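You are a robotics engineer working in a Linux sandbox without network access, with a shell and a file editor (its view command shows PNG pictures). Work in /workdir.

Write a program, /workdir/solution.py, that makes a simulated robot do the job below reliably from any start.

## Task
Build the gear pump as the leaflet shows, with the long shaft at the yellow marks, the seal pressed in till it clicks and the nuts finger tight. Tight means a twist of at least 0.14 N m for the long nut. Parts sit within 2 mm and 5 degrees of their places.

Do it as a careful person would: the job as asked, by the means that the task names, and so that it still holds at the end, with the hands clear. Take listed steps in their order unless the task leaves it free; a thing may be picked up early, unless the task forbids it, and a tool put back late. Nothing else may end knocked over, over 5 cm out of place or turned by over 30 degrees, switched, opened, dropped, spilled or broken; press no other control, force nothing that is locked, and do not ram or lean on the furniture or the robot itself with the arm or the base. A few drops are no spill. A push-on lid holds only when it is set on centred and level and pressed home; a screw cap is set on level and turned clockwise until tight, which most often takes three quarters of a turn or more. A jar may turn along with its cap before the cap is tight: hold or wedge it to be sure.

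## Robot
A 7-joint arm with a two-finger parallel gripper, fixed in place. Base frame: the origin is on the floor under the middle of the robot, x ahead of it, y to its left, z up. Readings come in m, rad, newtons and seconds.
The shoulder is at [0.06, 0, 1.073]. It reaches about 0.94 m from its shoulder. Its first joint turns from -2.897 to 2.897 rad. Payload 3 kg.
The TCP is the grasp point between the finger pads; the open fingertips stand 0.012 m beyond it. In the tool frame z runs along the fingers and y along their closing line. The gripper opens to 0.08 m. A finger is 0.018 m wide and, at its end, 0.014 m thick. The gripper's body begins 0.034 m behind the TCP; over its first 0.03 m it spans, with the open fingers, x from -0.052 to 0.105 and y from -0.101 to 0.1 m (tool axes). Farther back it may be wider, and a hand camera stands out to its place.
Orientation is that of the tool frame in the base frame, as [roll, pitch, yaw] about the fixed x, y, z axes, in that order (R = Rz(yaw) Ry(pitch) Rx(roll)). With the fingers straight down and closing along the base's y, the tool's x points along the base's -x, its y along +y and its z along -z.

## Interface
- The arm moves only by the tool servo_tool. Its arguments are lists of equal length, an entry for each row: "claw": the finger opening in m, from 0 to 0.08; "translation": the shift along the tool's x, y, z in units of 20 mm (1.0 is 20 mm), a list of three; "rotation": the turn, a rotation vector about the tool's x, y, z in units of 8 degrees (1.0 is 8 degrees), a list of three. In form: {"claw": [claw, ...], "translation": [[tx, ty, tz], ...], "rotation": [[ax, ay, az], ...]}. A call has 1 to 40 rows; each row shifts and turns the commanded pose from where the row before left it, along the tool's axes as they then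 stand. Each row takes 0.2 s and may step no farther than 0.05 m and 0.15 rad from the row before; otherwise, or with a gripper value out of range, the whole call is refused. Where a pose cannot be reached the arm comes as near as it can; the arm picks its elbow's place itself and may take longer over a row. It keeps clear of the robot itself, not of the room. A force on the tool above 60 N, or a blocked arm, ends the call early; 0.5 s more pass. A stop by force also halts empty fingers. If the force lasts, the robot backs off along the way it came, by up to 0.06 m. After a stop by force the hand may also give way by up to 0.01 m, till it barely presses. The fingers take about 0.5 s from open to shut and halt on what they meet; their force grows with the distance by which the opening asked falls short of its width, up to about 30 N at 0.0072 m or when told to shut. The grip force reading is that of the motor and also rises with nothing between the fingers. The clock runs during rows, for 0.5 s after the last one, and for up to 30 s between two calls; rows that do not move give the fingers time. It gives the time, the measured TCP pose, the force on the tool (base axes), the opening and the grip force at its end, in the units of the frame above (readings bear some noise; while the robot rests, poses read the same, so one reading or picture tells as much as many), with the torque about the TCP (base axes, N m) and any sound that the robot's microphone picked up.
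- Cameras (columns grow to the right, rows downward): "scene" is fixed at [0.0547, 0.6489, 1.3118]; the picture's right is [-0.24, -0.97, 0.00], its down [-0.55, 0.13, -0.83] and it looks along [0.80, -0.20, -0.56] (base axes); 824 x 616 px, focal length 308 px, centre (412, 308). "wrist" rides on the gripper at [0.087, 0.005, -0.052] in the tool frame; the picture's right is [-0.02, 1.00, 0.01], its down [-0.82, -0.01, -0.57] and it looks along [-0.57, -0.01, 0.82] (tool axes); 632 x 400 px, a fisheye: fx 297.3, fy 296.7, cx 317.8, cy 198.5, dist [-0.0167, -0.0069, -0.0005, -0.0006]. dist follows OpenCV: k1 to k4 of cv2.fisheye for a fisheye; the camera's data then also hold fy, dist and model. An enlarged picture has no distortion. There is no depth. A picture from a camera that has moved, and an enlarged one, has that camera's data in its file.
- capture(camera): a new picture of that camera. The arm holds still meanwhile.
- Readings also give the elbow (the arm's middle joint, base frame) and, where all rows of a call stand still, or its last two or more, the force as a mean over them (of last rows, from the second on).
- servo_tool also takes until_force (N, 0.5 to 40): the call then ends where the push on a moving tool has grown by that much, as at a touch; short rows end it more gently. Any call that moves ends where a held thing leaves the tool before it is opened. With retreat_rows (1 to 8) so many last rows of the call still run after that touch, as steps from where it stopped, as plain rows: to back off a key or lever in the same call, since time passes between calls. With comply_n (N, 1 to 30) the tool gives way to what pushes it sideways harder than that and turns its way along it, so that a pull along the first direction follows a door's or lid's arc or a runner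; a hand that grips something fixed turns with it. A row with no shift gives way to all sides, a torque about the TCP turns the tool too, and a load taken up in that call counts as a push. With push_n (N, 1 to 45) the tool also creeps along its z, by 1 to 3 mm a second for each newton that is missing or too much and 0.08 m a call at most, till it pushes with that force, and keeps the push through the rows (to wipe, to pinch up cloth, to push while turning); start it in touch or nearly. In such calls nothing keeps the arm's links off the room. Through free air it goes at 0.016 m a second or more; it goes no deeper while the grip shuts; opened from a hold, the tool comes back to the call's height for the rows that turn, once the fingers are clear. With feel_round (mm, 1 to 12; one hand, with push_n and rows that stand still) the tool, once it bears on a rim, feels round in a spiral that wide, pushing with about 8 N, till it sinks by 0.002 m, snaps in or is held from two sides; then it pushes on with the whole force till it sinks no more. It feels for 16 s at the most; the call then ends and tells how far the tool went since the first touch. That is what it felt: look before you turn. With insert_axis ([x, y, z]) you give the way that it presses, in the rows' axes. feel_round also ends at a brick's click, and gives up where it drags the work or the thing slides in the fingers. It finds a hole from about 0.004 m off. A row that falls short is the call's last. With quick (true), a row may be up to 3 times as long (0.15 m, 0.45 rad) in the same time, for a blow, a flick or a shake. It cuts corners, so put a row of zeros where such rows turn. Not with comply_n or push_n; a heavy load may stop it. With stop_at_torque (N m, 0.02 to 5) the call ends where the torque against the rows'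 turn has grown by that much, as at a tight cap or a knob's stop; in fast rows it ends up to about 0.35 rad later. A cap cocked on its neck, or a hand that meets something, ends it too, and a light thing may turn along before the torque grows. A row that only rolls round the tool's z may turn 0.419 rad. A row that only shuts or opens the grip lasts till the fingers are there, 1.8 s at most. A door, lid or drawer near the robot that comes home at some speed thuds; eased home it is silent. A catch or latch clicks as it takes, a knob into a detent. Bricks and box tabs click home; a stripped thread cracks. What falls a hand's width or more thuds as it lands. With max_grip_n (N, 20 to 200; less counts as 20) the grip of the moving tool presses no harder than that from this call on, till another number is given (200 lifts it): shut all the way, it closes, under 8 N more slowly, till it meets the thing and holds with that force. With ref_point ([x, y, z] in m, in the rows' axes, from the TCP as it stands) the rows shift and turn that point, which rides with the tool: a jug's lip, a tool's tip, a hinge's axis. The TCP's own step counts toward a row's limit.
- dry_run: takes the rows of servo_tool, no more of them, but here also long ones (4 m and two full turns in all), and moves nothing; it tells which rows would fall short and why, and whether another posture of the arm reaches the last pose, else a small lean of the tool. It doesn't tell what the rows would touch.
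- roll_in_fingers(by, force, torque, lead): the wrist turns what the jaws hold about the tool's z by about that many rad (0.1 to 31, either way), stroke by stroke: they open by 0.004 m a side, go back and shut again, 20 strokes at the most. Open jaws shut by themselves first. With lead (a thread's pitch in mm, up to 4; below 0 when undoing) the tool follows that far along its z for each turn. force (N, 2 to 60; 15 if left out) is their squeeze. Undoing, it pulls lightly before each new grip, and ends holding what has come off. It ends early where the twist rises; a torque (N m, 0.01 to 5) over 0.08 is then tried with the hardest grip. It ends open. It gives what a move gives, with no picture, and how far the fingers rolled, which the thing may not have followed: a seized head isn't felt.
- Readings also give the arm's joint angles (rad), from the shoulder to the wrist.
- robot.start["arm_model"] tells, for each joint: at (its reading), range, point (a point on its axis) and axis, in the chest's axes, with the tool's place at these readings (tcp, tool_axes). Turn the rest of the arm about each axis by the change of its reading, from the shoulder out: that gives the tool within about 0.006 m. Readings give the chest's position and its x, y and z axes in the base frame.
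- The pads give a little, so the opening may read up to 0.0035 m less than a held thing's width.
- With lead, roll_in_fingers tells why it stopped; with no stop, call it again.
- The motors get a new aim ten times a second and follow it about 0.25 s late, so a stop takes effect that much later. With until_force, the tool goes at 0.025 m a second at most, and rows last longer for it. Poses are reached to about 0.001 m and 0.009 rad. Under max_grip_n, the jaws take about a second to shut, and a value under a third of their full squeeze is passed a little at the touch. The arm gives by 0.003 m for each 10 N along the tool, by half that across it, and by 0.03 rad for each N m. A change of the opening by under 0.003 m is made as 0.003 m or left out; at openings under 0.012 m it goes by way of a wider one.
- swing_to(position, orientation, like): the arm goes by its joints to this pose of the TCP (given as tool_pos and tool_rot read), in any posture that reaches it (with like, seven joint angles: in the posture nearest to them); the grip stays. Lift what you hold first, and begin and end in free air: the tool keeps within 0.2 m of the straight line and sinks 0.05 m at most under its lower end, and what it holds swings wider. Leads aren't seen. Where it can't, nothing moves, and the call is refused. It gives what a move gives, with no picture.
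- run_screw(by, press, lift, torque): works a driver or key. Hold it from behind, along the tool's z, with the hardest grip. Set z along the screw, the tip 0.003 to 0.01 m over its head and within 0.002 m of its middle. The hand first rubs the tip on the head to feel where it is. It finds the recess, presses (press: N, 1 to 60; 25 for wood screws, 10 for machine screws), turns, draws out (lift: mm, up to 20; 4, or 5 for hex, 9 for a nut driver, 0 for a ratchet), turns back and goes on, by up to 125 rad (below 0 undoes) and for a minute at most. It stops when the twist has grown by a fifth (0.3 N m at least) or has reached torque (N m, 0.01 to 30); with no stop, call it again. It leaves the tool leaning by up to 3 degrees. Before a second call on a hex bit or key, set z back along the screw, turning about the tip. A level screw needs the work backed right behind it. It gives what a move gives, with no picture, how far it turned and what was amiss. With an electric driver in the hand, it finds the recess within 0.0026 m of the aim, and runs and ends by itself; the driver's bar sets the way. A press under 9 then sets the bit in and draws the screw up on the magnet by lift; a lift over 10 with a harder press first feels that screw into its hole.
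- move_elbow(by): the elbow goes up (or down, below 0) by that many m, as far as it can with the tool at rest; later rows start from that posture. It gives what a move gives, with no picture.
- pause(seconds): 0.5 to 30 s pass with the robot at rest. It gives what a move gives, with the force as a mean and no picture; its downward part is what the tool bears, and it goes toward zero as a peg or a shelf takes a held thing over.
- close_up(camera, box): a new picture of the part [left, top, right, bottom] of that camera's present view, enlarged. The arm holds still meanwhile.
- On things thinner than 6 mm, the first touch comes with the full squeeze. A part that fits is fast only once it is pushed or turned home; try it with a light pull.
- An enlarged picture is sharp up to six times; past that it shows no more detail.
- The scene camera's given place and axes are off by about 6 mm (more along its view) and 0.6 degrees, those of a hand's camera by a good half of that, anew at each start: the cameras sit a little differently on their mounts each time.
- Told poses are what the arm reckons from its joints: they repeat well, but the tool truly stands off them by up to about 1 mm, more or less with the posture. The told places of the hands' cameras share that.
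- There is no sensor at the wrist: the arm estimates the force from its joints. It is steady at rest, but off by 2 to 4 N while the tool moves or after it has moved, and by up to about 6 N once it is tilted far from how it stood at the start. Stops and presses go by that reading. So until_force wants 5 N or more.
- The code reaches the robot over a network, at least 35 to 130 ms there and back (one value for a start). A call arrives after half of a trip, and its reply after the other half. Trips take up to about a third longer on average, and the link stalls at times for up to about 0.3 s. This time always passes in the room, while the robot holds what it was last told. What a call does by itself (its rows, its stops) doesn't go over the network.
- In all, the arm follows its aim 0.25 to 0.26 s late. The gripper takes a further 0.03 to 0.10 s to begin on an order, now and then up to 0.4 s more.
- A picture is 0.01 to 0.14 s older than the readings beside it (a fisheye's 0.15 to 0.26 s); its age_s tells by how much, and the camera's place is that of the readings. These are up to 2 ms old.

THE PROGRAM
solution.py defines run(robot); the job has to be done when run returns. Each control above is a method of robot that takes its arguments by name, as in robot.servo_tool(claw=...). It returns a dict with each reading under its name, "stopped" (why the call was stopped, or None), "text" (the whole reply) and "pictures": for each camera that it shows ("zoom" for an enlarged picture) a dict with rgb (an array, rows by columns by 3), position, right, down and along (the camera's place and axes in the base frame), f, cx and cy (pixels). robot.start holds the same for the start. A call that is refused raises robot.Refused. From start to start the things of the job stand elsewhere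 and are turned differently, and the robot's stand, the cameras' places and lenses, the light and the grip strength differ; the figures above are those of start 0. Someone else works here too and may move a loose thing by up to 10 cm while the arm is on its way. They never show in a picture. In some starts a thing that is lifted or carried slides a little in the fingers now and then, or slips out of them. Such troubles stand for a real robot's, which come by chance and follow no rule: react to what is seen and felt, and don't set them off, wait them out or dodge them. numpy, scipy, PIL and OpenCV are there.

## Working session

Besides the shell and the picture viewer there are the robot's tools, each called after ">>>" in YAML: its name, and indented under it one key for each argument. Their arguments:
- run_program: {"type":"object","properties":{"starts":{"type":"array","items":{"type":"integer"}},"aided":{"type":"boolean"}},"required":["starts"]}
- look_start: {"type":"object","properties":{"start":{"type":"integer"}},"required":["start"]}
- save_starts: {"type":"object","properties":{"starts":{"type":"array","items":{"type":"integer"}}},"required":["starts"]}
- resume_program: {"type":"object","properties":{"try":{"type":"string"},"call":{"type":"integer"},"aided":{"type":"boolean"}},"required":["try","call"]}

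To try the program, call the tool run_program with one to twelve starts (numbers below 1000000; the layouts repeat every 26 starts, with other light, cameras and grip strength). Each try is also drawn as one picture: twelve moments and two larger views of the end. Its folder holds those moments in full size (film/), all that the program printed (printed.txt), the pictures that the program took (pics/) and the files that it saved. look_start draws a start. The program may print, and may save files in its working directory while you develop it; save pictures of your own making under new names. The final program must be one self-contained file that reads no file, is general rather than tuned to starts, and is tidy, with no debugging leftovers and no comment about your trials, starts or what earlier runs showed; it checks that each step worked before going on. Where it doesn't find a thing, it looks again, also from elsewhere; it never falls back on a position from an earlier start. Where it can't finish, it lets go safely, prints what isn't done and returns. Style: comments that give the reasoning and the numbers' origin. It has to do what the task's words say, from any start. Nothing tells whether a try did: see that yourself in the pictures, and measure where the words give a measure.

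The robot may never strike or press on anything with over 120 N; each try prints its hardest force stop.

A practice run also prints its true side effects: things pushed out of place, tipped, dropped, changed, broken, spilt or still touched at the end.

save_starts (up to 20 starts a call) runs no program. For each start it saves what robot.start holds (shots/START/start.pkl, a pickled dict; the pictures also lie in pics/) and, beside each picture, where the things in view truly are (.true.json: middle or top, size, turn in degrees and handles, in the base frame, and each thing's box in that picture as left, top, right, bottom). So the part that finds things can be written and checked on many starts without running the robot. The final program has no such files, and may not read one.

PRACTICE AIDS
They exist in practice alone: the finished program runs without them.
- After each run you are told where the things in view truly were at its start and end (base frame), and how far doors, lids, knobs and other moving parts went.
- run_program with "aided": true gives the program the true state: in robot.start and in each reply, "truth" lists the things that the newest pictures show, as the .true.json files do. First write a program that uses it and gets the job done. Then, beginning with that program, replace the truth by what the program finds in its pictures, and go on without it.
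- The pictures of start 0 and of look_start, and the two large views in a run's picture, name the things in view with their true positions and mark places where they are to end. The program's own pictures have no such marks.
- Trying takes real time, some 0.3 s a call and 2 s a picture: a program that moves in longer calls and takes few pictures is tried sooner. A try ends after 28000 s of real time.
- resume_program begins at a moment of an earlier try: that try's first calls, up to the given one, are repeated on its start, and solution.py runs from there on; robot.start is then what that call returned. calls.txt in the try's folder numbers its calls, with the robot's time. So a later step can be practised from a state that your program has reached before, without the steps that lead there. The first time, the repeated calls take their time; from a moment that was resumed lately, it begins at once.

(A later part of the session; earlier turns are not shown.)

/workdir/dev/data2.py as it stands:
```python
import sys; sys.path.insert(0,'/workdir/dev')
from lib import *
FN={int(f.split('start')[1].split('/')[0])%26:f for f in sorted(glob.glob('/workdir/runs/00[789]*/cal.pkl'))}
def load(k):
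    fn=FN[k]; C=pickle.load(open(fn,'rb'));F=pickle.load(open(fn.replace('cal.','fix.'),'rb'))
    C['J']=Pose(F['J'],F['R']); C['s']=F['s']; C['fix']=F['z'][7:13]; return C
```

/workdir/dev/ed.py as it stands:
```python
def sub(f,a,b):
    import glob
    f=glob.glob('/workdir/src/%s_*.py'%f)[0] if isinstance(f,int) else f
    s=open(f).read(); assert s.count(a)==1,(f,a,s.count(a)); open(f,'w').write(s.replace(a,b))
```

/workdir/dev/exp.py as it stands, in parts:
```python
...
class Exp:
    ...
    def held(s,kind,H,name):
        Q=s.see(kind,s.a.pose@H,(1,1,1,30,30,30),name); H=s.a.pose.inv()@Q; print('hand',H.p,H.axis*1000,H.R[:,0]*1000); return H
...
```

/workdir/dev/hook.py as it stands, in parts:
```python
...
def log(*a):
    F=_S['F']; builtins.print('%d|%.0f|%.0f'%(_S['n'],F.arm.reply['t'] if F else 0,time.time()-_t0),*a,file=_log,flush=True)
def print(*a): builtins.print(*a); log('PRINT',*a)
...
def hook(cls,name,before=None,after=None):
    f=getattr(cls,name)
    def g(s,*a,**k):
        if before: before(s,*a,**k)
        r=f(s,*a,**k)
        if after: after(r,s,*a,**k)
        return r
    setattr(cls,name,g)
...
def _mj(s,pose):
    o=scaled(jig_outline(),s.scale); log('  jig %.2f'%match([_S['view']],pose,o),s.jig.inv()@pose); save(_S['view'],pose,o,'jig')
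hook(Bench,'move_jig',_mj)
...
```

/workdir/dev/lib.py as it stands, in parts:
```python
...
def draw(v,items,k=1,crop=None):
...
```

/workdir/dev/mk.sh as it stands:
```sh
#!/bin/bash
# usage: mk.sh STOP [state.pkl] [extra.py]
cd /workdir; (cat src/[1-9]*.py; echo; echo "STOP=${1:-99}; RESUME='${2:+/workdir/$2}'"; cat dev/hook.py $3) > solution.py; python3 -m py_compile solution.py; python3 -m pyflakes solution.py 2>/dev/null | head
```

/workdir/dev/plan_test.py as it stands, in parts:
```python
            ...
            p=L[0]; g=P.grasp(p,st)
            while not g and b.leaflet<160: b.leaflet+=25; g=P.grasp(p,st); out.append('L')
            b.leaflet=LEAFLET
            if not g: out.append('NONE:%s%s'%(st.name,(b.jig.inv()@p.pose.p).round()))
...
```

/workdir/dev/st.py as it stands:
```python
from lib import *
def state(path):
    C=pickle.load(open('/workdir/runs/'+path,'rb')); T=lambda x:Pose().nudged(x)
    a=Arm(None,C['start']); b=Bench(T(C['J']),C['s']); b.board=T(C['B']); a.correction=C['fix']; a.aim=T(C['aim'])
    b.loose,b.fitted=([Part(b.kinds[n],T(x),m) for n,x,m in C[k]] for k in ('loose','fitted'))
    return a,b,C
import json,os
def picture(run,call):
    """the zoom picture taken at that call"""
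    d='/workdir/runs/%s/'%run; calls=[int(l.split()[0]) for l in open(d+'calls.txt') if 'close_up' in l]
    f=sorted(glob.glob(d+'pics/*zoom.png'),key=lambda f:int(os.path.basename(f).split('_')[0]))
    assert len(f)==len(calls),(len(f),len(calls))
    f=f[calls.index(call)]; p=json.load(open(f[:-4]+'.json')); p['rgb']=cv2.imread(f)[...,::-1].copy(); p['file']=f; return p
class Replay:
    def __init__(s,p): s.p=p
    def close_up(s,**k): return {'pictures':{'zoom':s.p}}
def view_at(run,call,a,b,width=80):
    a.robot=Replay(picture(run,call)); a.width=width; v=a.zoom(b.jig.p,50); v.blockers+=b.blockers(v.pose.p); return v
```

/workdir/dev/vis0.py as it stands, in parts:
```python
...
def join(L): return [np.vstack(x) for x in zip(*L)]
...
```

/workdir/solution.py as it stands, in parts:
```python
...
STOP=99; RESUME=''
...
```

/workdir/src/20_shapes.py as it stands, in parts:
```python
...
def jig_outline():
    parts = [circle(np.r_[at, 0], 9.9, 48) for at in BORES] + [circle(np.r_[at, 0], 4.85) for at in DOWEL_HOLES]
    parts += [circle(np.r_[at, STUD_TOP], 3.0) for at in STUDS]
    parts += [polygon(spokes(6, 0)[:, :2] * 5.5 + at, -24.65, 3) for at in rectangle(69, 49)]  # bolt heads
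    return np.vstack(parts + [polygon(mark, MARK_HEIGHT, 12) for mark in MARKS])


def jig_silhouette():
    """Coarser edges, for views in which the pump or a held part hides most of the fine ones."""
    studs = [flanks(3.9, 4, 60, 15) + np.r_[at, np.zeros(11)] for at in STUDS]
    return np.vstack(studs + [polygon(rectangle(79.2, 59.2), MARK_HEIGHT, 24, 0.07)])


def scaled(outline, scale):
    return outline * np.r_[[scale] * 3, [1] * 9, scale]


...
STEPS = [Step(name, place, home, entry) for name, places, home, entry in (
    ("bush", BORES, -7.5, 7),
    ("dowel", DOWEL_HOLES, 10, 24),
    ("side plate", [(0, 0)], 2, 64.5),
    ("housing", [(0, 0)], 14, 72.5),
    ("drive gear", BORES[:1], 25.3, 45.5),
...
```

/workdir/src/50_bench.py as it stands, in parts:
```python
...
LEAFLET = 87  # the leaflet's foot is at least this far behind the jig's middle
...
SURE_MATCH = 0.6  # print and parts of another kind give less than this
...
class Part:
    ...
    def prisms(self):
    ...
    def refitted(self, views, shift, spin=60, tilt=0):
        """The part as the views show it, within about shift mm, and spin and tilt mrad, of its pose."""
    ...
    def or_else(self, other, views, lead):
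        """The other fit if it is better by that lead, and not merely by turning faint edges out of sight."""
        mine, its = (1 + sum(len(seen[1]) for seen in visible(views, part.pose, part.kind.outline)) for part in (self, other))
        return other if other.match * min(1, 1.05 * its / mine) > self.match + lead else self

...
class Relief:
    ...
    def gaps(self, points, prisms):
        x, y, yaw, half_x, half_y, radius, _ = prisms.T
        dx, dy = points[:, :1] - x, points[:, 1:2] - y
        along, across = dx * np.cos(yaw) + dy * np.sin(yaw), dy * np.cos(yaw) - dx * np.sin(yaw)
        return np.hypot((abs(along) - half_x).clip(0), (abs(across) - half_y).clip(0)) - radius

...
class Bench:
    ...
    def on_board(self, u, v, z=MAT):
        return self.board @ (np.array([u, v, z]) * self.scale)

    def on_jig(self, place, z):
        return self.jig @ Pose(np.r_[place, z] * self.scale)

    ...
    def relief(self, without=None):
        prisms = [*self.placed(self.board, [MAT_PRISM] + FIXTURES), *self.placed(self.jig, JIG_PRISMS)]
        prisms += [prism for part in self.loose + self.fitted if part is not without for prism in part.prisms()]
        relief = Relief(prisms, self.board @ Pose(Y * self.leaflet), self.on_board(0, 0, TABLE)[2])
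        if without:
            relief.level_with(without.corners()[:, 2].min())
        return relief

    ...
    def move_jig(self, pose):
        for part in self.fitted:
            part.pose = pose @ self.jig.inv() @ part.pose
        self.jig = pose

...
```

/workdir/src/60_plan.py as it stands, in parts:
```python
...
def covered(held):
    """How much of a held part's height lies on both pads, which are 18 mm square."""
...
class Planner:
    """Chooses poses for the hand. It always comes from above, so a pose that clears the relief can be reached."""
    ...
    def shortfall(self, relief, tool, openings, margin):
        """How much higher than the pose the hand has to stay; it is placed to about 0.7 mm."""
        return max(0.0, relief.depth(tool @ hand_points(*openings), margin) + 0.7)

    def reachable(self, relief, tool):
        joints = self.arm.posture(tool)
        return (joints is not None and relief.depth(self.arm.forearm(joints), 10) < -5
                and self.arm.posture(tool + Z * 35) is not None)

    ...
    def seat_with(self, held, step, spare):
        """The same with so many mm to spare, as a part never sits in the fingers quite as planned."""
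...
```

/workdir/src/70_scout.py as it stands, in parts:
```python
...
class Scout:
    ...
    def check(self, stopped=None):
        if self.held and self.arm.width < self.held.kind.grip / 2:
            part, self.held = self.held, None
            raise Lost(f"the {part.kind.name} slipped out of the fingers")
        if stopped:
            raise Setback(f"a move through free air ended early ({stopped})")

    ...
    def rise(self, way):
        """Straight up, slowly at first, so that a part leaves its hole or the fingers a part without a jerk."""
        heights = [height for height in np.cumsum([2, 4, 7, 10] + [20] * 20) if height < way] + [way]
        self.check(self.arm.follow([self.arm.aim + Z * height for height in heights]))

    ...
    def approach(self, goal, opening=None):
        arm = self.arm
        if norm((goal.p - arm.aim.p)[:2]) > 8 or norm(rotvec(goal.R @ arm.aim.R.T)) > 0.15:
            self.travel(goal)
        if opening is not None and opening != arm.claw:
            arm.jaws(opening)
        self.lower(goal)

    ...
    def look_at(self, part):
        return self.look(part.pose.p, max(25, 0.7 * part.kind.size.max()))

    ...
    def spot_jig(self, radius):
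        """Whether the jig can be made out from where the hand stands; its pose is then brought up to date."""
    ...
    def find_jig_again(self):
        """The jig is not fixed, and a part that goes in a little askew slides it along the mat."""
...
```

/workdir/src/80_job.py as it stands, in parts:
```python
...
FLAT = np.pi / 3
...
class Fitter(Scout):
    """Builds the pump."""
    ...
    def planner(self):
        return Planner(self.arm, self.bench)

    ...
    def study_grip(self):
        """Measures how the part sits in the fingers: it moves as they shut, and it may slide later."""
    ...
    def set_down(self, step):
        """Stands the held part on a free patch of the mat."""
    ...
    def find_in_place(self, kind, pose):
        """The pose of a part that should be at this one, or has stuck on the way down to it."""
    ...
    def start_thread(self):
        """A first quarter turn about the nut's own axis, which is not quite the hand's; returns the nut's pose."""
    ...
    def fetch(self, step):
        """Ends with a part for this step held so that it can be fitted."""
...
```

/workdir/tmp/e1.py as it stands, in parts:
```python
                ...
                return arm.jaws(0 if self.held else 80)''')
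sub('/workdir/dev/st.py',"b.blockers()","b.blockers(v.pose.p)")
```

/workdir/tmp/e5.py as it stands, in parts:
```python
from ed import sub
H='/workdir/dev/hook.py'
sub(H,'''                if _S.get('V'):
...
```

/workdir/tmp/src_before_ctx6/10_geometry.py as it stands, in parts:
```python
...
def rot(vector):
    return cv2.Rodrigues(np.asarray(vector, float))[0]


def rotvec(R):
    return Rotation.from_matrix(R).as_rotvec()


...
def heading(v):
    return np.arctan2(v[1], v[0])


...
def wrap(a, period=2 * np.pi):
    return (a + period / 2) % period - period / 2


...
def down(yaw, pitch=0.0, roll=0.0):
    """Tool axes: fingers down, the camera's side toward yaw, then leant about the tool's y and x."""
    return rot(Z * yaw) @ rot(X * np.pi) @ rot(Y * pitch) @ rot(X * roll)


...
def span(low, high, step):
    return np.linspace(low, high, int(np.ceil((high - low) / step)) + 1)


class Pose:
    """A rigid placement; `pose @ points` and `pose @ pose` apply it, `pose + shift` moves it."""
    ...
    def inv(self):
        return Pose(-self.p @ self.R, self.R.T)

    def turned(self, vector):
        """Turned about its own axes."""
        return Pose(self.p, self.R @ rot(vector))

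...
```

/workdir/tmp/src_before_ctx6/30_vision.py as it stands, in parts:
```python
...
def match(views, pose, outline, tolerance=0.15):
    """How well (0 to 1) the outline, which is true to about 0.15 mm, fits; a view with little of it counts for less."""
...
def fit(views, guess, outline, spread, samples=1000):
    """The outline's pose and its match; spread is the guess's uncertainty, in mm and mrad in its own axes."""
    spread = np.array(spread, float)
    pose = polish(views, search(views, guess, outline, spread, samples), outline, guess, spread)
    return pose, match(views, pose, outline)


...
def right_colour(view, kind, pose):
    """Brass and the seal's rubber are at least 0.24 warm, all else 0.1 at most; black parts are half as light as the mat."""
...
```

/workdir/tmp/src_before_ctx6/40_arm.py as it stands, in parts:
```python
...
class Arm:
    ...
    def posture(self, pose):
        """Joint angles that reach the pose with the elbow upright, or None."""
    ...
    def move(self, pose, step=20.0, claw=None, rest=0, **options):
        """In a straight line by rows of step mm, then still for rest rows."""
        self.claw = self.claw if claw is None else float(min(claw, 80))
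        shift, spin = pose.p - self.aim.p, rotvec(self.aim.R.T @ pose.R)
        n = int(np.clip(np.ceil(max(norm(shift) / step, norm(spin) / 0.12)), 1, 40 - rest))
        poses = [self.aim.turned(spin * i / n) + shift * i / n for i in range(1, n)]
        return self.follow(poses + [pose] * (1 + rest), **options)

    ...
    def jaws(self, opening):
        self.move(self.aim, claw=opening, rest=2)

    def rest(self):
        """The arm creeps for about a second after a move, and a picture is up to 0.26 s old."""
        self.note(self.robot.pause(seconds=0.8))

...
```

```bash
cd /workdir && dev/lg 030_start218 | tail -20 | grep -v stock | cut -c1-110; cat > tmp/d2.py <<'E'
from st import *
a,b,C=state('030_start218/state01.pkl'); P=Planner(a,b); st=STEPS[1]
p=[q for q in b.loose if q.kind.name=='bush'][0]; p.pose=Pose(b.jig@(-53.3,83.3,-42.2),b.jig.R); kind=p.kind
b.leaflet=137; rel=b.relief(p)
for lean in (-0.15,-0.22,-0.3,-0.45,-0.6,0.3,0.45,0.6):
  out=[]
  for spin in np.sign(lean)*np.arange(0.7,2.7,.1)*1:
    R=down(spin,lean); touch=rot(Z*spin)@(0,0,(kind.height-kind.bite)/2); tool=p.pose@Pose(touch-R[:,2]*(12-kind.bite/2),R)
    s=P.shortfall(rel,tool,(kind.grip,kind.grip+7),1); s2=P.shortfall(rel,tool,(kind.grip,kind.grip+12),2); j=a.posture(tool)
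    out.append('%.1f:%.0f/%.0f%s'%(spin,s,s2,'' if P.reachable(rel,tool) else 'R'))
  print(lean,' '.join(out))
E
TO=300 dev/py tmp/d2.py
```

```text
146|213|430 see bush 0.83 d [0.3 -0.2 -0.1][0 0 0] J [-53.3 83.3 -42.2]
146|213|433 PRINT bush: the fingers find no room at the bush; trying again
177|238|481 PRINT bush: the fingers find no room at the bush; trying again
207|277|534 PRINT bush: the fingers find no room at the bush; trying again
237|313|584 PRINT bush: the fingers find no room at the bush; trying again
267|349|634 PRINT bush: the fingers find no room at the bush; trying again
297|385|683 PRINT bush: the fingers find no room at the bush; trying again
327|422|734 PRINT bush: the fingers find no room at the bush; trying again
357|460|785 PRINT bush: the fingers find no room at the bush; trying again
387|500|840 PRINT bush: the fingers find no room at the bush; trying again
387|500|840 PRINT Not finished: the bush could not be fitted Still to be fitted: bush, dowel, dowel, side plat
389|526|852 END
-0.15 -0.7:62/63R -0.8:19/19R -0.9:10/19R -1.0:27/27R -1.1:27/27R -1.2:28/60R -1.3:61/61R -1.4:61/61R -1.5:61/61R -1.6:27/52R -1.7:27/27R -1.8:0/1R -1.9:0/0R -2.0:0/2R -2.1:2/10R -2.2:6/19R -2.3:15/33R -2.4:33/33R -2.5:61/61R -2.6:61/61R
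-0.22 -0.7:70/70R -0.8:20/20R -0.9:11/20R -1.0:30/30R -1.1:32/32 -1.2:32/67 -1.3:67/67 -1.4:67/69 -1.5:67/67 -1.6:32/67 -1.7:30/30 -1.8:36/36 -1.9:4/4 -2.0:4/4 -2.1:2/11 -2.2:6/36R -2.3:36/36R -2.4:48/48R -2.5:63/63R -2.6:63/63R
-0.3 -0.7:79/79R -0.8:43/43 -0.9:43/43 -1.0:20/33 -1.1:35/35 -1.2:35/66 -1.3:75/75 -1.4:75/75 -1.5:75/75 -1.6:35/75 -1.7:33/35 -1.8:0/39 -1.9:4/4 -2.0:4/5 -2.1:5/12 -2.2:39/39 -2.3:51/51 -2.4:51/65 -2.5:65/65R -2.6:63/63R
-0.45 -0.7:97/97 -0.8:78/78 -0.9:78/78 -1.0:40/40 -1.1:40/43 -1.2:43/88 -1.3:88/91 -1.4:91/91 -1.5:91/91 -1.6:58/88 -1.7:47/47 -1.8:57/57 -1.9:47/47 -2.0:47/47 -2.1:44/47 -2.2:57/57 -2.3:57/70 -2.4:70/70 -2.5:67/70 -2.6:65/65
-0.6 -0.7:115/115 -0.8:99/99 -0.9:99/99 -1.0:57/57 -1.1:57/57 -1.2:57/103 -1.3:103/107 -1.4:107/107 -1.5:107/107 -1.6:74/103 -1.7:64/64 -1.8:60/75 -1.9:55/55 -2.0:51/64 -2.1:64/64 -2.2:64/64 -2.3:75/75 -2.4:75/75 -2.5:69/72 -2.6:75/75
0.3 0.7:65/65R 0.8:51/51 0.9:39/39 1.0:39/39 1.1:5/7 1.2:4/4 1.3:4/4 1.4:39/39 1.5:66/66 1.6:66/66 1.7:66/66 1.8:66/66 1.9:66/66R 2.0:66/66R 2.1:5/64R 2.2:7/20R 2.3:16/20R 2.4:20/20R 2.5:39/39R 2.6:39/39R
0.45 0.7:70/70 0.8:70/70 0.9:57/57 1.0:44/57 1.1:47/47 1.2:47/47 1.3:9/9 1.4:44/57 1.5:74/74 1.6:74/74 1.7:74/76 1.8:74/76R 1.9:74/74R 2.0:74/74R 2.1:15/71R 2.2:15/17R 2.3:47/47R 2.4:47/47 2.5:44/47 2.6:57/57
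0.6 0.7:72/72 0.8:75/75 0.9:75/75 1.0:64/64 1.1:64/64 1.2:51/51 1.3:55/55 1.4:64/64 1.5:80/84 1.6:84/84 1.7:84/84R 1.8:84/84R 1.9:84/84R 2.0:80/84R 2.1:55/80R 2.2:55/55R 2.3:51/55R 2.4:64/64 2.5:64/64 2.6:60/75
```

```bash
cd /workdir && cat > tmp/e3.py <<'E'
from ed import sub
# D
sub(50,'''        self.loose, self.fitted, self.leaflet = [], [], LEAFLET
''','''        self.loose, self.fitted = [], []
        self.cramped = 0  # 1 to 3 while a part is taken that cannot be had with the usual margins
''')
sub(50,"Pose(Y * self.leaflet)","Pose(Y * (LEAFLET + 25 * self.cramped))")
sub(50,"pose.turned(Z * heading(pose.R[2]))","pose.turned(Z * heading(pose.R[2] + 0.03 * pose.R[0]))")
sub(80,'''        # The room that is left for the leaflet is used only for a part that cannot be taken otherwise.
        for bench.leaflet in LEAFLET + np.array([0, 25, 50, 75]):
''','''        for bench.cramped in range(4):
''')
sub(60,'''        kind = part.kind
        leans = [lean for lean in np.arange(-14, 15) * 0.15 if not fitting or abs(lean) <= kind.lean]
        spins = np.arange(0, 2 * np.pi - 0.01, np.pi if kind.slab else np.pi / 3 if kind.name == "nut" else np.pi / 12)
''','''        kind, fine = part.kind, np.pi / (36 if self.bench.cramped else 12)
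        leans = [lean for lean in np.arange(-14, 15) * 0.15 if not fitting or abs(lean) <= kind.lean]
        spins = np.arange(0, 2 * np.pi - 0.01, np.pi if kind.slab else np.pi / 3 if kind.name == "nut" else fine)
''')
sub(60,'''        for room, margin, least in ((16, 5, 0.7 * full), (12, 2, 0.7 * full), (7, 1, min(2.5, 0.6 * full))):
''','''        tiers = [(16, 5, 0.7 * full), (12, 2, 0.7 * full), (7, 1, min(2.5, 0.6 * full)), (5, 0.7, min(2.5, 0.6 * full))]
        for room, margin, least in tiers[:3 + (self.bench.cramped > 1)]:
''')
sub(80,'''        arm, kind = self.arm, part.kind
        for looks in range(5):
            grasp = self.planner.grasp(part, step)
            if not grasp:
''','''        arm, kind, grasp = self.arm, part.kind, None
        for looks in range(5):
            grasp = self.planner.grasp(part, step) or grasp
            if not grasp:
''')
sub(80,'''            part.pose = seen.pose
        arm.claw''','''            # A grasp that only just had room is kept if the part is within the hand's own accuracy of where it was planned.
            shift, part.pose = seen.pose.p - part.pose.p, seen.pose
            grasp = replace(grasp, tool=grasp.tool + shift) if norm(shift) < 1.5 else None
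        arm.claw''')
# nuts
sub(80,"span(0, max(turn, 0.01), 0.14)[1:]], stop_at_torque=0.25)","span(0, max(turn, 0.01), 0.14)[1:]], stop_at_torque=JAMMED)")
sub(80,"span(0, stroke, 0.41)[1:]], stop_at_torque=0.25)","span(0, stroke, 0.41)[1:]], stop_at_torque=JAMMED)")
sub(80,'''PRESS_FITS =''','''JAMMED = 0.4  # N m; in a long, fast stroke that estimate wanders by up to 0.3
PRESS_FITS =''')
sub(80,'''        pose, tight = self.start_thread() if self.held else pose, False
        for _ in range(8):
            pose = self.find_in_place(kind, pose)
            self.find_jig_again()
            seat = self.bench.on_jig(step.place, step.home)
            height = pose.p[2] - seat.p[2]
            if tight and height < 1:
''','''        pose, tight = self.start_thread() if self.held else pose, 0
        for _ in range(12):
            pose = self.find_in_place(kind, pose)
            if not self.spot_jig(95):  # little of the jig shows from here, but the nut moves with it
                bench.move_jig(bench.jig + (pose.p - bench.on_jig(step.place, 0).p) * (0.6, 0.6, 0))
            seat = bench.on_jig(step.place, step.home)
            height = pose.p[2] - seat.p[2]
            if tight >= 2 and height < 1:
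''')
sub(80,'''returns its pose."""
        arm = self.arm
        pose, tight''','''returns its pose."""
        arm, bench = self.arm, self.bench
        pose, tight''')
sub(80,'''            self.check(arm.move(tool, rest=1))
''','''            if norm(tool.p - arm.aim.p) > 8:
                self.approach(tool, kind.size[0] + 3.5)
            self.check(arm.move(tool, rest=1))
''')
sub(80,'''tight = "torque asked for" in''','''tight += "torque asked for" in''')
# regrasp
sub(80,"for attempt in range(10):","for attempt in range(12):")
sub(80,'''                if not seat:
                    self.fetch(step)
''','''                if self.held and not seat and offers == 5:  # it may sit askew in the fingers in a way that does not show
                    self.set_down(step)
                    offers = 0
                if not seat:
                    self.fetch(step)
''')
# levels
sub(50,'''        z = self.on_board(0, 0)[2] + kind.size[1 if lying else 2] / 2
''','''        mat, relief = self.on_board(0, 0)[2], self.relief()
        z = mat + kind.size[1 if lying else 2] / 2
''')
sub(50,'''            # The table, the mat and the pegs are 8 mm apart in height; the other views tell which it lies on.
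            for level in z + np.array([-8, 0, 8]) * self.scale:
''','''            # The table, the mat and the pegs are 8 mm apart in height, and a part that fell may lie on the jig's foot
            # or the rack. The other views tell which it is.
            tops = relief.prisms[relief.gaps(pose.p[None], relief.prisms)[0] < 12, 6] - mat
            for level in z + np.r_[np.array([-8, 0, 8]) * self.scale, tops[(tops > 10) & (tops < 25)]]:
''')
E
dev/py tmp/e3.py
sed -i 's/b.leaflet<160: b.leaflet+=25/b.cramped<3: b.cramped+=1/; s/b.leaflet=LEAFLET/b.cramped=0/' dev/plan_test.py
cat > tmp/d1.py <<'E'
from st import *
a,b,C=state('030_start218/state01.pkl'); P=Planner(a,b); st=STEPS[1]
p=[q for q in b.loose if q.kind.name=='bush'][0]
for d in ((0,0),(1.5,0),(0,-1.5),(2,-2),(-2,-2),(3,2)):
  p.pose=Pose(b.jig@(-53.3+d[0],83.3+d[1],-42.2))
  for b.cramped in range(4):
    t=time.time(); g=P.grasp(p,st)
    if g:
        s=P.seat_with(g.held,st,1)
        print(d,b.cramped,'%.0fs'%(time.time()-t),g.opening-p.kind.grip,g.held.pose.p,g.held.pose.axis,'yaw %.2f'%heading(b.jig.R.T@g.tool.R[:,0]),'cov %.1f'%covered(g.held),s and round(s[1],1)); break
  else: print(d,'none')
E
(TO=300 dev/py tmp/d1.py; TO=250 dev/py dev/plan_test.py 0 1 2 3 4 5 6 7 8 9 10) & TO=550 dev/py dev/plan_test.py 11 12 13 14 15 17 18 19 20 21 22 23 24 25; wait
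```

```text
11 3s bu15d9 bu15d9 do30d0 do45d0 si0d9 ho0d0 dr0d0 id15d7 si4d4 co0d0 se0d4 wa0d0 wa0d0 wa0d0 wa0d0 nu0d0
12 2s bu0d10 bu15d8 do0d0 do15d0 si0d6 ho0d0 dr0d0 id0d6 si0d3 co0d0 se0d4 wa0d0 wa0d0 wa0d0 wa0d0 nu0d0 nu0d0
13 2s bu15d10 bu15d10 do0d0 do0d0 si0d10 ho0d0 dr0d0 id0d6 si0d3 co15d0 se0d4 wa0d0 wa0d0 wa0d0 wa0d0 nu0d0
14 3s bu15d7 bu15d8 do30d0 do45d0 si0d7 ho0d0 dr0d0 id15d6 si0d3 co0d0 se0d4 wa0d0 wa0d0 wa0d0 wa0d0 nu0d0 nu0d0
15 2s bu0d9 bu15o12d8 do0d0 do0d0 si0d5 ho0d0 dr0d0 id0d6 si0d3 co0d0 se0d4 wa0d0 wa0d0 wa0d0 wa0d0 nu0d0 nu0d0
17 2s bu15d8 bu15d8 do15d0 do30d0 si0d9 ho0d0 dr0d0 id0d6 si0d3 co4d0 se0d4 wa0d0 wa0d0 wa0d0 wa0d0 nu0d0
18 2s bu15d8 bu15d8 do30d0 do30d0 si0d9 ho0d0 dr0d0 id15d6 si0d3 co0d0 se0d4 wa0d0 wa0d0 wa0d0 wa0d0 nu0d0
19 2s bu0d10 bu0d10 do0d0 do0d0 si0d6 ho0d0 dr0d0 id0d6 si0d3 co0d0 se0d4 wa0d0 wa0d0 wa0d0 wa0d0 nu0d0 nu0d0
20 2s bu15d8 bu24d9 do0d0 do30d0 si0d9 ho0d0 dr0d0 id0d6 si0d3 co0d0 se0d4 wa0d0 wa0d0 wa0d0 wa0d0 nu0d0
21 2s bu15d8 bu15d8 do0d0 do15d0 si0d7 ho0d0 dr0d0 id0d6 si0d3 co0o12d0 se0d4 wa0d0 wa0d0 wa0d0 wa0d0 nu0d0 nu0o7d0 nu0d0 nu0d0
22 2s bu15d9 bu15d9 do15d0 do45d0 si0d10 ho15o7d0 dr0d0 id0d6 si0d3 co0d0 se0d4 wa0d0 wa0d0 wa0d0 wa0d0 nu0d0
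23 2s bu15d8 bu15o12d8 do0d0 do0d0 si0d7 ho0d0 dr0d0 id0d6 si0d3 co0d0 se0d4 wa0d0 wa0d0 wa0d0 wa0d0 nu0d0
24 2s bu0d10 bu0d8 do0d0 do0d0 si0d6 ho0d0 dr0d0 id0d6 si0d3 co0d0 se0d4 wa0d0 wa0d0 wa0d0 wa0d0 nu37B[223 -196]
25 1s bu15d8 bu15d8 do0d0 do0d0 si0d8 ho0d0 dr0d0 id0d6 si0d3 co0d0 se0d4 wa0d0 wa0d0 wa0d0 wa0d0 nu0d0
(0, 0) 1 4s 7.0 [1.15 -0 13.05] [-0.3 0 -0.96] yaw -1.71 cov 5.5 9.3
(1.5, 0) 1 4s 7.0 [7.08 0 15.28] [-0.3 0 -0.96] yaw -2.06 cov 3.2 5.5
(0, -1.5) 1 4s 7.0 [7.08 0 15.28] [-0.3 0 -0.96] yaw -1.97 cov 3.2 5.5
(2, -2) 1 4s 7.0 [7.08 0 15.28] [-0.3 0 -0.96] yaw -1.89 cov 3.2 5.5
(-2, -2) 0 1s 7.0 [-4.16 0 15.24] [-0.15 0 -0.99] yaw -1.71 cov 3.3 6.8
(3, 2) 1 3s 7.0 [7.08 0 15.28] [-0.3 0 -0.96] yaw -2.06 cov 3.2 5.5
0 5s bu15d10 bu15d10 do15d0 do45d0 si4d11 ho0d0 dr15d0 id15d8 si32o7B[300 -210] co0d0 se0d4 wa0d0 wa0d0 wa0d0 wa0d0 nu0d0
1 1s bu15d10 bu15d10 do0d0 do0d0 si0d10 ho0d0 dr0d0 id0d6 si0d3 co0d0 se0d4 wa0d0 wa0d0 wa0d0 wa0d0 nu0d0
2 2s bu15d8 bu15d8 do0d0 do30d0 si0d8 ho0d0 dr0d0 id0d6 si0d3 co0d0 se0d4 wa0d0 wa0d0 wa0d0 wa0d0 nu0d0
3 1s bu0d10 bu0d10 do0d0 do0d0 si0d6 ho0d0 dr0d0 id0d6 si0d3 co0d0 se0d4 wa0d0 wa0d0 wa0d0 wa0d0 nu0d0
4 9s bu15d9 bu15d9 do30d0 do60B[30 -208] si0d9 ho0d0 dr15d0 id0d6 si0d3 co0d0 se15d6 wa0d0 wa0d0 wa0d0 wa0d0 nu0d0
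5 10s bu15d8 bu15d8 do30d0 do75B[233 -204] si0d8 ho0d0 dr15d0 id30d5 si0d3 co0d0 se0d4 wa0d0 wa0d0 wa0d0 wa0d0 nu0d0
6 2s bu15d8 bu15d8 do0d0 do0d0 si0d8 ho0d0 dr0d0 id0d6 si0d3 co0d0 se0d4 wa0d0 wa0d0 wa0d0 wa0d0 nu0d0
7 3s bu15d8 bu15d8 do30d0 do45d0 si0d9 ho0d0 dr15d0 id15d7 si0d3 co0d0 se0d4 wa0d0 wa0d0 wa0d0 wa0d0 nu0d0
8 3s bu0d10 bu0d10 do45d0 do45d0 si0d6 ho0d0 dr15d0 id30d4 si0d3 co0d0 se0d4 wa0d0 wa0d0 wa0d0 wa0d0 nu0d0
9 2s bu15d9 bu15d9 do15d0 do30d0 si0d10 ho0d0 dr0d0 id15d7 si16d5 co0d0 se0d4 wa0d0 wa0d0 wa0d0 wa0d0 nu0d0 nu0d0
10 8s bu15d8 L bu30o7d5 do15d0 do30d0 si0d9 ho0o7d0 dr0d0 id0d6 si4d4 co0d0 se30d7 wa0d0 wa0d0 wa0d0 wa0d0 nu0d0
```

```bash
cd /workdir && cat > dev/torque.py <<'E'

def torque_test(F):
    arm=F.arm; part=F.bench.fitted[-1]; kind=part.kind; pose=part.pose
    for way,n in ((1,5),(1,14),(-1,10)):
        yaw=heading(arm.aim.R[:,0]); turns=wrap(heading(pose.R[:,0])-yaw,FLAT)+np.array([0,1,-1,2,-2])*FLAT
        yaw+=next(t for t in turns if arm.limits[6,0]+0.9<arm.joints[6]-t<arm.limits[6,1]-0.9)
        arm.move(Pose(pose.p+Z*(kind.height/2+12.5-kind.bite),down(yaw)),step=4,rest=1)
        M=['%.2f'%arm.moment[2]]; arm.jaws(0); M.append('%.2f/%.1f'%(arm.moment[2],arm.width)); grip=arm.pose.inv()@pose; R0=arm.pose.R
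        for i in range(n):
            arm.move(arm.aim.turned(Z*0.04*way)); M.append('%.0f:%.2f/%.1f'%(np.degrees(rotvec(R0.T@arm.pose.R)[2]),arm.moment[2],arm.width))
        g=arm.reply['gripper_force']; arm.jaws(kind.size[0]+3.5); M.append('%.2f'%arm.moment[2]); was=pose; j=F.bench.jig
        arm.rest(); v=F.look_at(Part(kind,pose)); pose=Part(kind,pose).refitted([v],(.5,.5,.5),400).pose; ok=F.spot_jig(95)
        log('TORQUE',way,'grip',g,' '.join(M),'nut turned %.1f deg'%np.degrees(wrap(heading(was.R[:,0])-heading(pose.R[:,0]),FLAT)),'jig',ok,'%.1f deg'%np.degrees(heading(j.R[:,0])-heading(F.bench.jig.R[:,0])),arm.sounds)
        if 'crack' in arm.sounds: break
    F.rise(20)
def _tt(r,F,st):
    if st is STEPS[min(STOP,19)-1]: torque_test(F)
hook(Fitter,'fit_part',after=_tt)
E
python3 - <<'E'
import sys; sys.path.insert(0,'/workdir/dev')
from ed import sub
sub('/workdir/dev/hook.py',"o=scaled(jig_outline(),s.scale)","o=scaled(np.r_[jig_outline(),jig_silhouette()],s.scale)")
E
dev/mk.sh 99 "" dev/torque.py
cat > tmp/s1.py <<'E'
from st import *
# smoke test of study_grip on the two recorded failures
for run,i,n,w,p in (('030_start220',2,137,6.3,(-.5,-.2,20.6)),('030_start212',7,382,11.2,(-.2,.1,25.3))):
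    a,b,C=state(run+'/state%02d.pkl'%i); F=Fitter(a); F.bench=b; v=view_at(run,n,a,b,w)
    F.held=Part(b.kinds[STEPS[i].name],Pose(p,rot(X*np.pi)))
    print(F.study_grip(),F.held.pose.p,F.held.pose.axis)
for run,i,n,w in (('030_start211',10,448,28),('030_start213',8,455,62),('030_start215',8,382,62),('030_start223',3,208,15),('030_start215',7,352,19)):
    a,b,C=state(run+'/state%02d.pkl'%i); F=Fitter(a); F.bench=b; v=view_at(run,n,a,b,w); a.rest=lambda:0
    st=STEPS[i]; k=b.kinds[st.name]; b2=state(run+'/state%02d.pkl'%(i+1))[1]; b.move_jig(b2.jig); seat=b2.fitted[-1].pose
    p=F.find_in_place(k,seat); print(st.name,(seat.inv()@p),match([v],p,k.outline))
E
dev/py tmp/s1.py
```

```text
True [-0.44 -0.09 20.51] [-0 0 -1]
True [-0.31 0.1 25.42] [0 -0 -1]
seal [-0.05 -0.33 5.42 -0 0 -0 ] 0.3394495412844037
side plate [0.21 -0.09 -0.06 0 0 1.82] 0.4554592363261094
side plate [-0.06 0.12 0.24 0 -0 0.4 ] 0.4643483912902177
dowel [0.02 0.25 7.08 0 -0 -0 ] 0.4442789774137503
idler gear [0.24 -0.43 -0.27 -0 -0 0.26] 0.5679534313725491
```

```bash
cd /workdir && cat > tmp/s2.py <<'E'
from st import *
import re
ims=[]
for run in ('211','213','215','217','223','231'):
    run='030_start'+run; L=open('/workdir/runs/%s/log.txt'%run).read().splitlines()
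    k=[i for i,l in enumerate(L) if 'STEP 11' in l][0]; n=[int(l.split('|')[0]) for l in L[:k] if 'see seal' in l][-1]-sum('REFUSED' in l for l in L[:k])
    a,b,C=state(run+'/state10.pkl'); F=Fitter(a); F.bench=b; a.rest=lambda:0
    st=STEPS[10]; k=b.kinds[st.name]; b2=state(run+'/state11.pkl')[1]; b.move_jig(b2.jig); seat=b2.fitted[-1].pose; v=view_at(run,n,a,b,28)
    p=F.find_in_place(k,seat); print(run,(seat.inv()@p).p,'%.2f'%match([v],p,k.outline),['%.2f'%Part(k,seat+Z*z).refitted([v],(.5,.5,1)).match for z in (0,5.5,7)],right_colour(v,k,p)); ims.append(draw(v,[(p,k.outline)],1,400))
cv2.imwrite('/workdir/tmp/a.png',np.vstack([np.hstack(ims[:3]),np.hstack(ims[3:])]))
E
dev/py tmp/s2.py
```

```text
030_start211 [-0.05 -0.33 5.42] 0.34 ['0.24', '0.38', '0.34'] True
030_start213 [0.16 -0.1 1.52] 0.66 ['0.66', '0.66', '0.18'] True
030_start215 [-0.33 0.61 1.3 ] 0.64 ['0.64', '0.19', '0.19'] True
030_start217 [-0.32 -0.25 1.69] 0.61 ['0.61', '0.61', '0.18'] True
030_start223 [-0.2 0.25 1.1 ] 0.61 ['0.61', '0.19', '0.19'] True
030_start231 [0.24 -0.14 1.41] 0.65 ['0.65', '0.21', '0.21'] True
```

View /workdir/tmp/a.png

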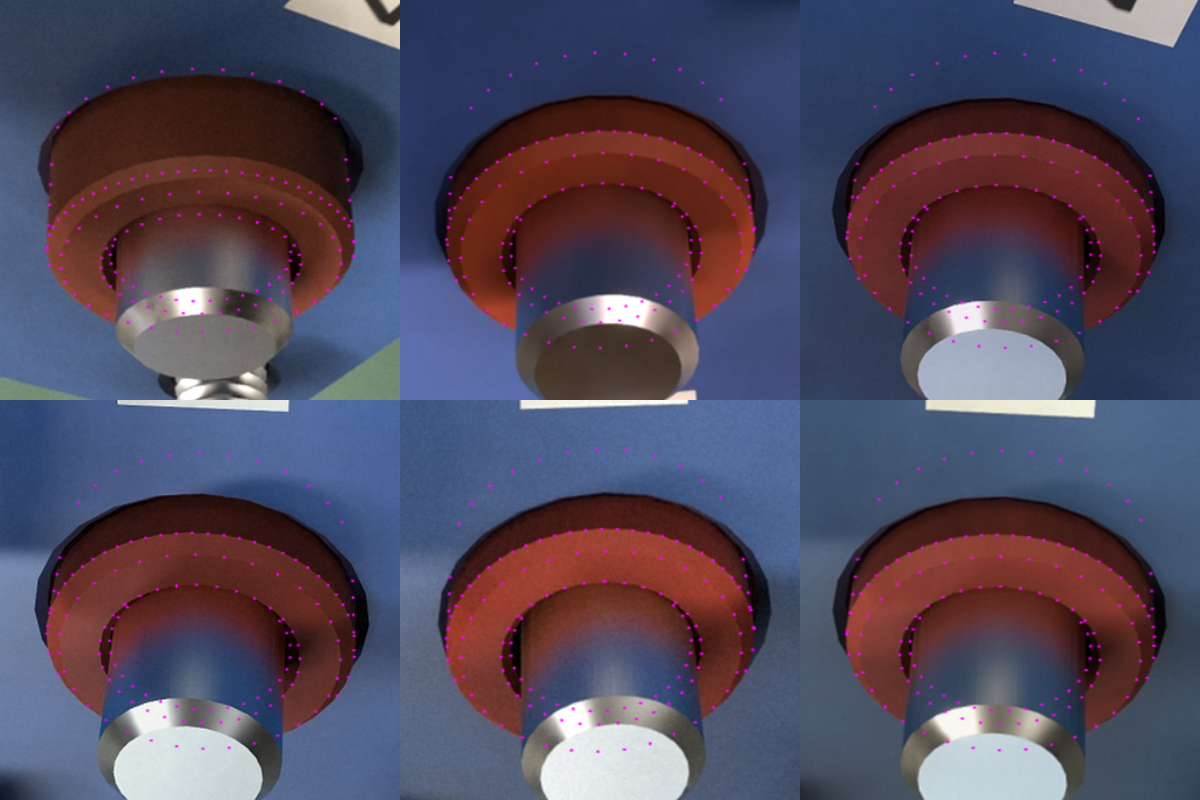

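```bash
cd /workdir && cat > tmp/e4.py <<'E'
from ed import sub
sub(80,'''            for lift in (5, 15):
                if seen.match < SURE_MATCH:
                    seen = seen.or_else(Part(kind, pose + Z * lift).refitted([view], (0.5, 0.5, 4), 300, 30), [view], 0.03)
''','''            for lift in sorted(span(-3, 24, 0.75), key=lambda lift: -match([view], pose + Z * lift, kind.outline, 0.4))[:6]:
                if seen.match < SURE_MATCH:
                    seen = seen.or_else(Part(kind, pose + Z * lift).refitted([view], (0.5, 0.5, 1), 300, 30), [view], 0.03)
''')
E
dev/py tmp/e4.py; time dev/py tmp/s2.py; time dev/py tmp/s1.py
```

```text
030_start211 [-0.04 -0.32 5.41] 0.34 ['0.24', '0.38', '0.34'] True
030_start213 [0.16 -0.1 1.52] 0.66 ['0.66', '0.66', '0.18'] True
030_start215 [-0.33 0.61 1.3 ] 0.64 ['0.64', '0.19', '0.19'] True
030_start217 [-0.32 -0.25 1.69] 0.61 ['0.61', '0.61', '0.18'] True
030_start223 [-0.2 0.25 1.1 ] 0.61 ['0.61', '0.19', '0.19'] True
030_start231 [0.24 -0.14 1.41] 0.65 ['0.65', '0.21', '0.21'] True
True [-0.44 -0.09 20.51] [-0 0 -1]
True [-0.31 0.1 25.42] [0 -0 -1]
seal [-0.04 -0.32 5.41 -0 0 -0 ] 0.3406008274869581
side plate [0.21 -0.09 -0.06 0 0 1.82] 0.4554592363261094
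side plate [-0.06 0.12 0.24 0 -0 0.4 ] 0.4643483912902177
dowel [-0.05 0.24 7.14 0 -0 -0 ] 0.44765450483991065
idler gear [0.24 -0.43 -0.27 -0 -0 0.26] 0.5679534313725491
real	0m1.841s
user	0m1.755s
sys	0m0.108s

real	0m3.200s
user	0m3.126s
sys	0m0.100s
```

```bash
cd /workdir && cat > tmp/s3.py <<'E'
from st import *
run='030_start211'; a,b,C=state(run+'/state10.pkl'); st=STEPS[10]; k=b.kinds[st.name]; b2=state(run+'/state11.pkl')[1]; b.move_jig(b2.jig); seat=b2.fitted[-1].pose; v=view_at(run,448,a,b,28)
print([(z,round(match([v],seat+Z*z,k.outline,.4),2)) for z in np.arange(0,8,.5)])
for z in (3,3.5,4,4.5,5):
    s=Part(k,seat+Z*z).refitted([v],(.5,.5,1),300,30); print(z,seat.inv()@s.pose,s.match)
s=fit([v],seat+Z*4,k.outline,(.7,.7,1,60,60,1),8000); print(seat.inv()@s[0],s[1])
cv2.imwrite('/workdir/tmp/a.png',draw(v,[(s[0],k.outline)],1,500))
E
dev/py tmp/s3.py; dev/lg 030_start211 | grep -E '^4(3[6-9]|4|5)[0-9]*\|' | cut -c1-200 | head -12
```

```text
[((0.0), (0.11)), ((0.5), (0.14)), ((1.0), (0.15)), ((1.5), (0.15)), ((2.0), (0.17)), ((2.5), (0.24)), ((3.0), (0.24)), ((3.5), (0.23)), ((4.0), (0.38)), ((4.5), (0.48)), ((5.0), (0.46)), ((5.5), (0.44)), ((6.0), (0.42)), ((6.5), (0.3)), ((7.0), (0.22)), ((7.5), (0.18))]
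3 [0.02 -0.28 5.23 11.96 -69.43 0.04] 0.5465465465465466
3.5 [-0 -0.31 5.39 14.47 -84.08 0.01] 0.5574929971988796
4 [-0.01 -0.31 5.39 14.24 -83.1 -0.01] 0.5619148560325031
4.5 [-0.04 -0.32 5.41 14.24 -83.85 -0 ] 0.557843137254902
5 [-0.03 -0.32 5.41 14.37 -83.96 0.01] 0.557843137254902
[0.04 -0.29 5.38 14.82 -85.05 -0.01] 0.5578081232492996
436|568|1356 see seal 0.52 d [0.1 -0.1 -0][0 0 0] J [-13.6 0 79.7]
436|568|1356 see seal 0.52 d [0.1 -0.1 -0][0 0 0] J [-13.6 0 79.7]
441|574|1424 press [-8 2.8 70.2] left -1.1 4.9/0 3.3/3 -1.1/0 0.1/-0
444|578|1494 press [-8 2.8 60.6] left 0.1 2.7/1 0.1/2 0.1/1
448|582|1534 see seal 0.19 d [-0 -0 -1.8][0 0 0] J [-12.7 0 42.3]
448|582|1534 see seal 0.47 d [-0.1 -0.4 0.4][10 -76 0] J [-12.6 0.4 49.5]
448|582|1534 see seal 0.48 d [-0.1 -0.3 -9.6][15 -83 0] J [-12.7 0.3 49.5]
448|582|1534 tamp 5.4
```

```bash
cd /workdir && dev/mk.sh 99 "" dev/torque.py
```

```text
(no output)
```

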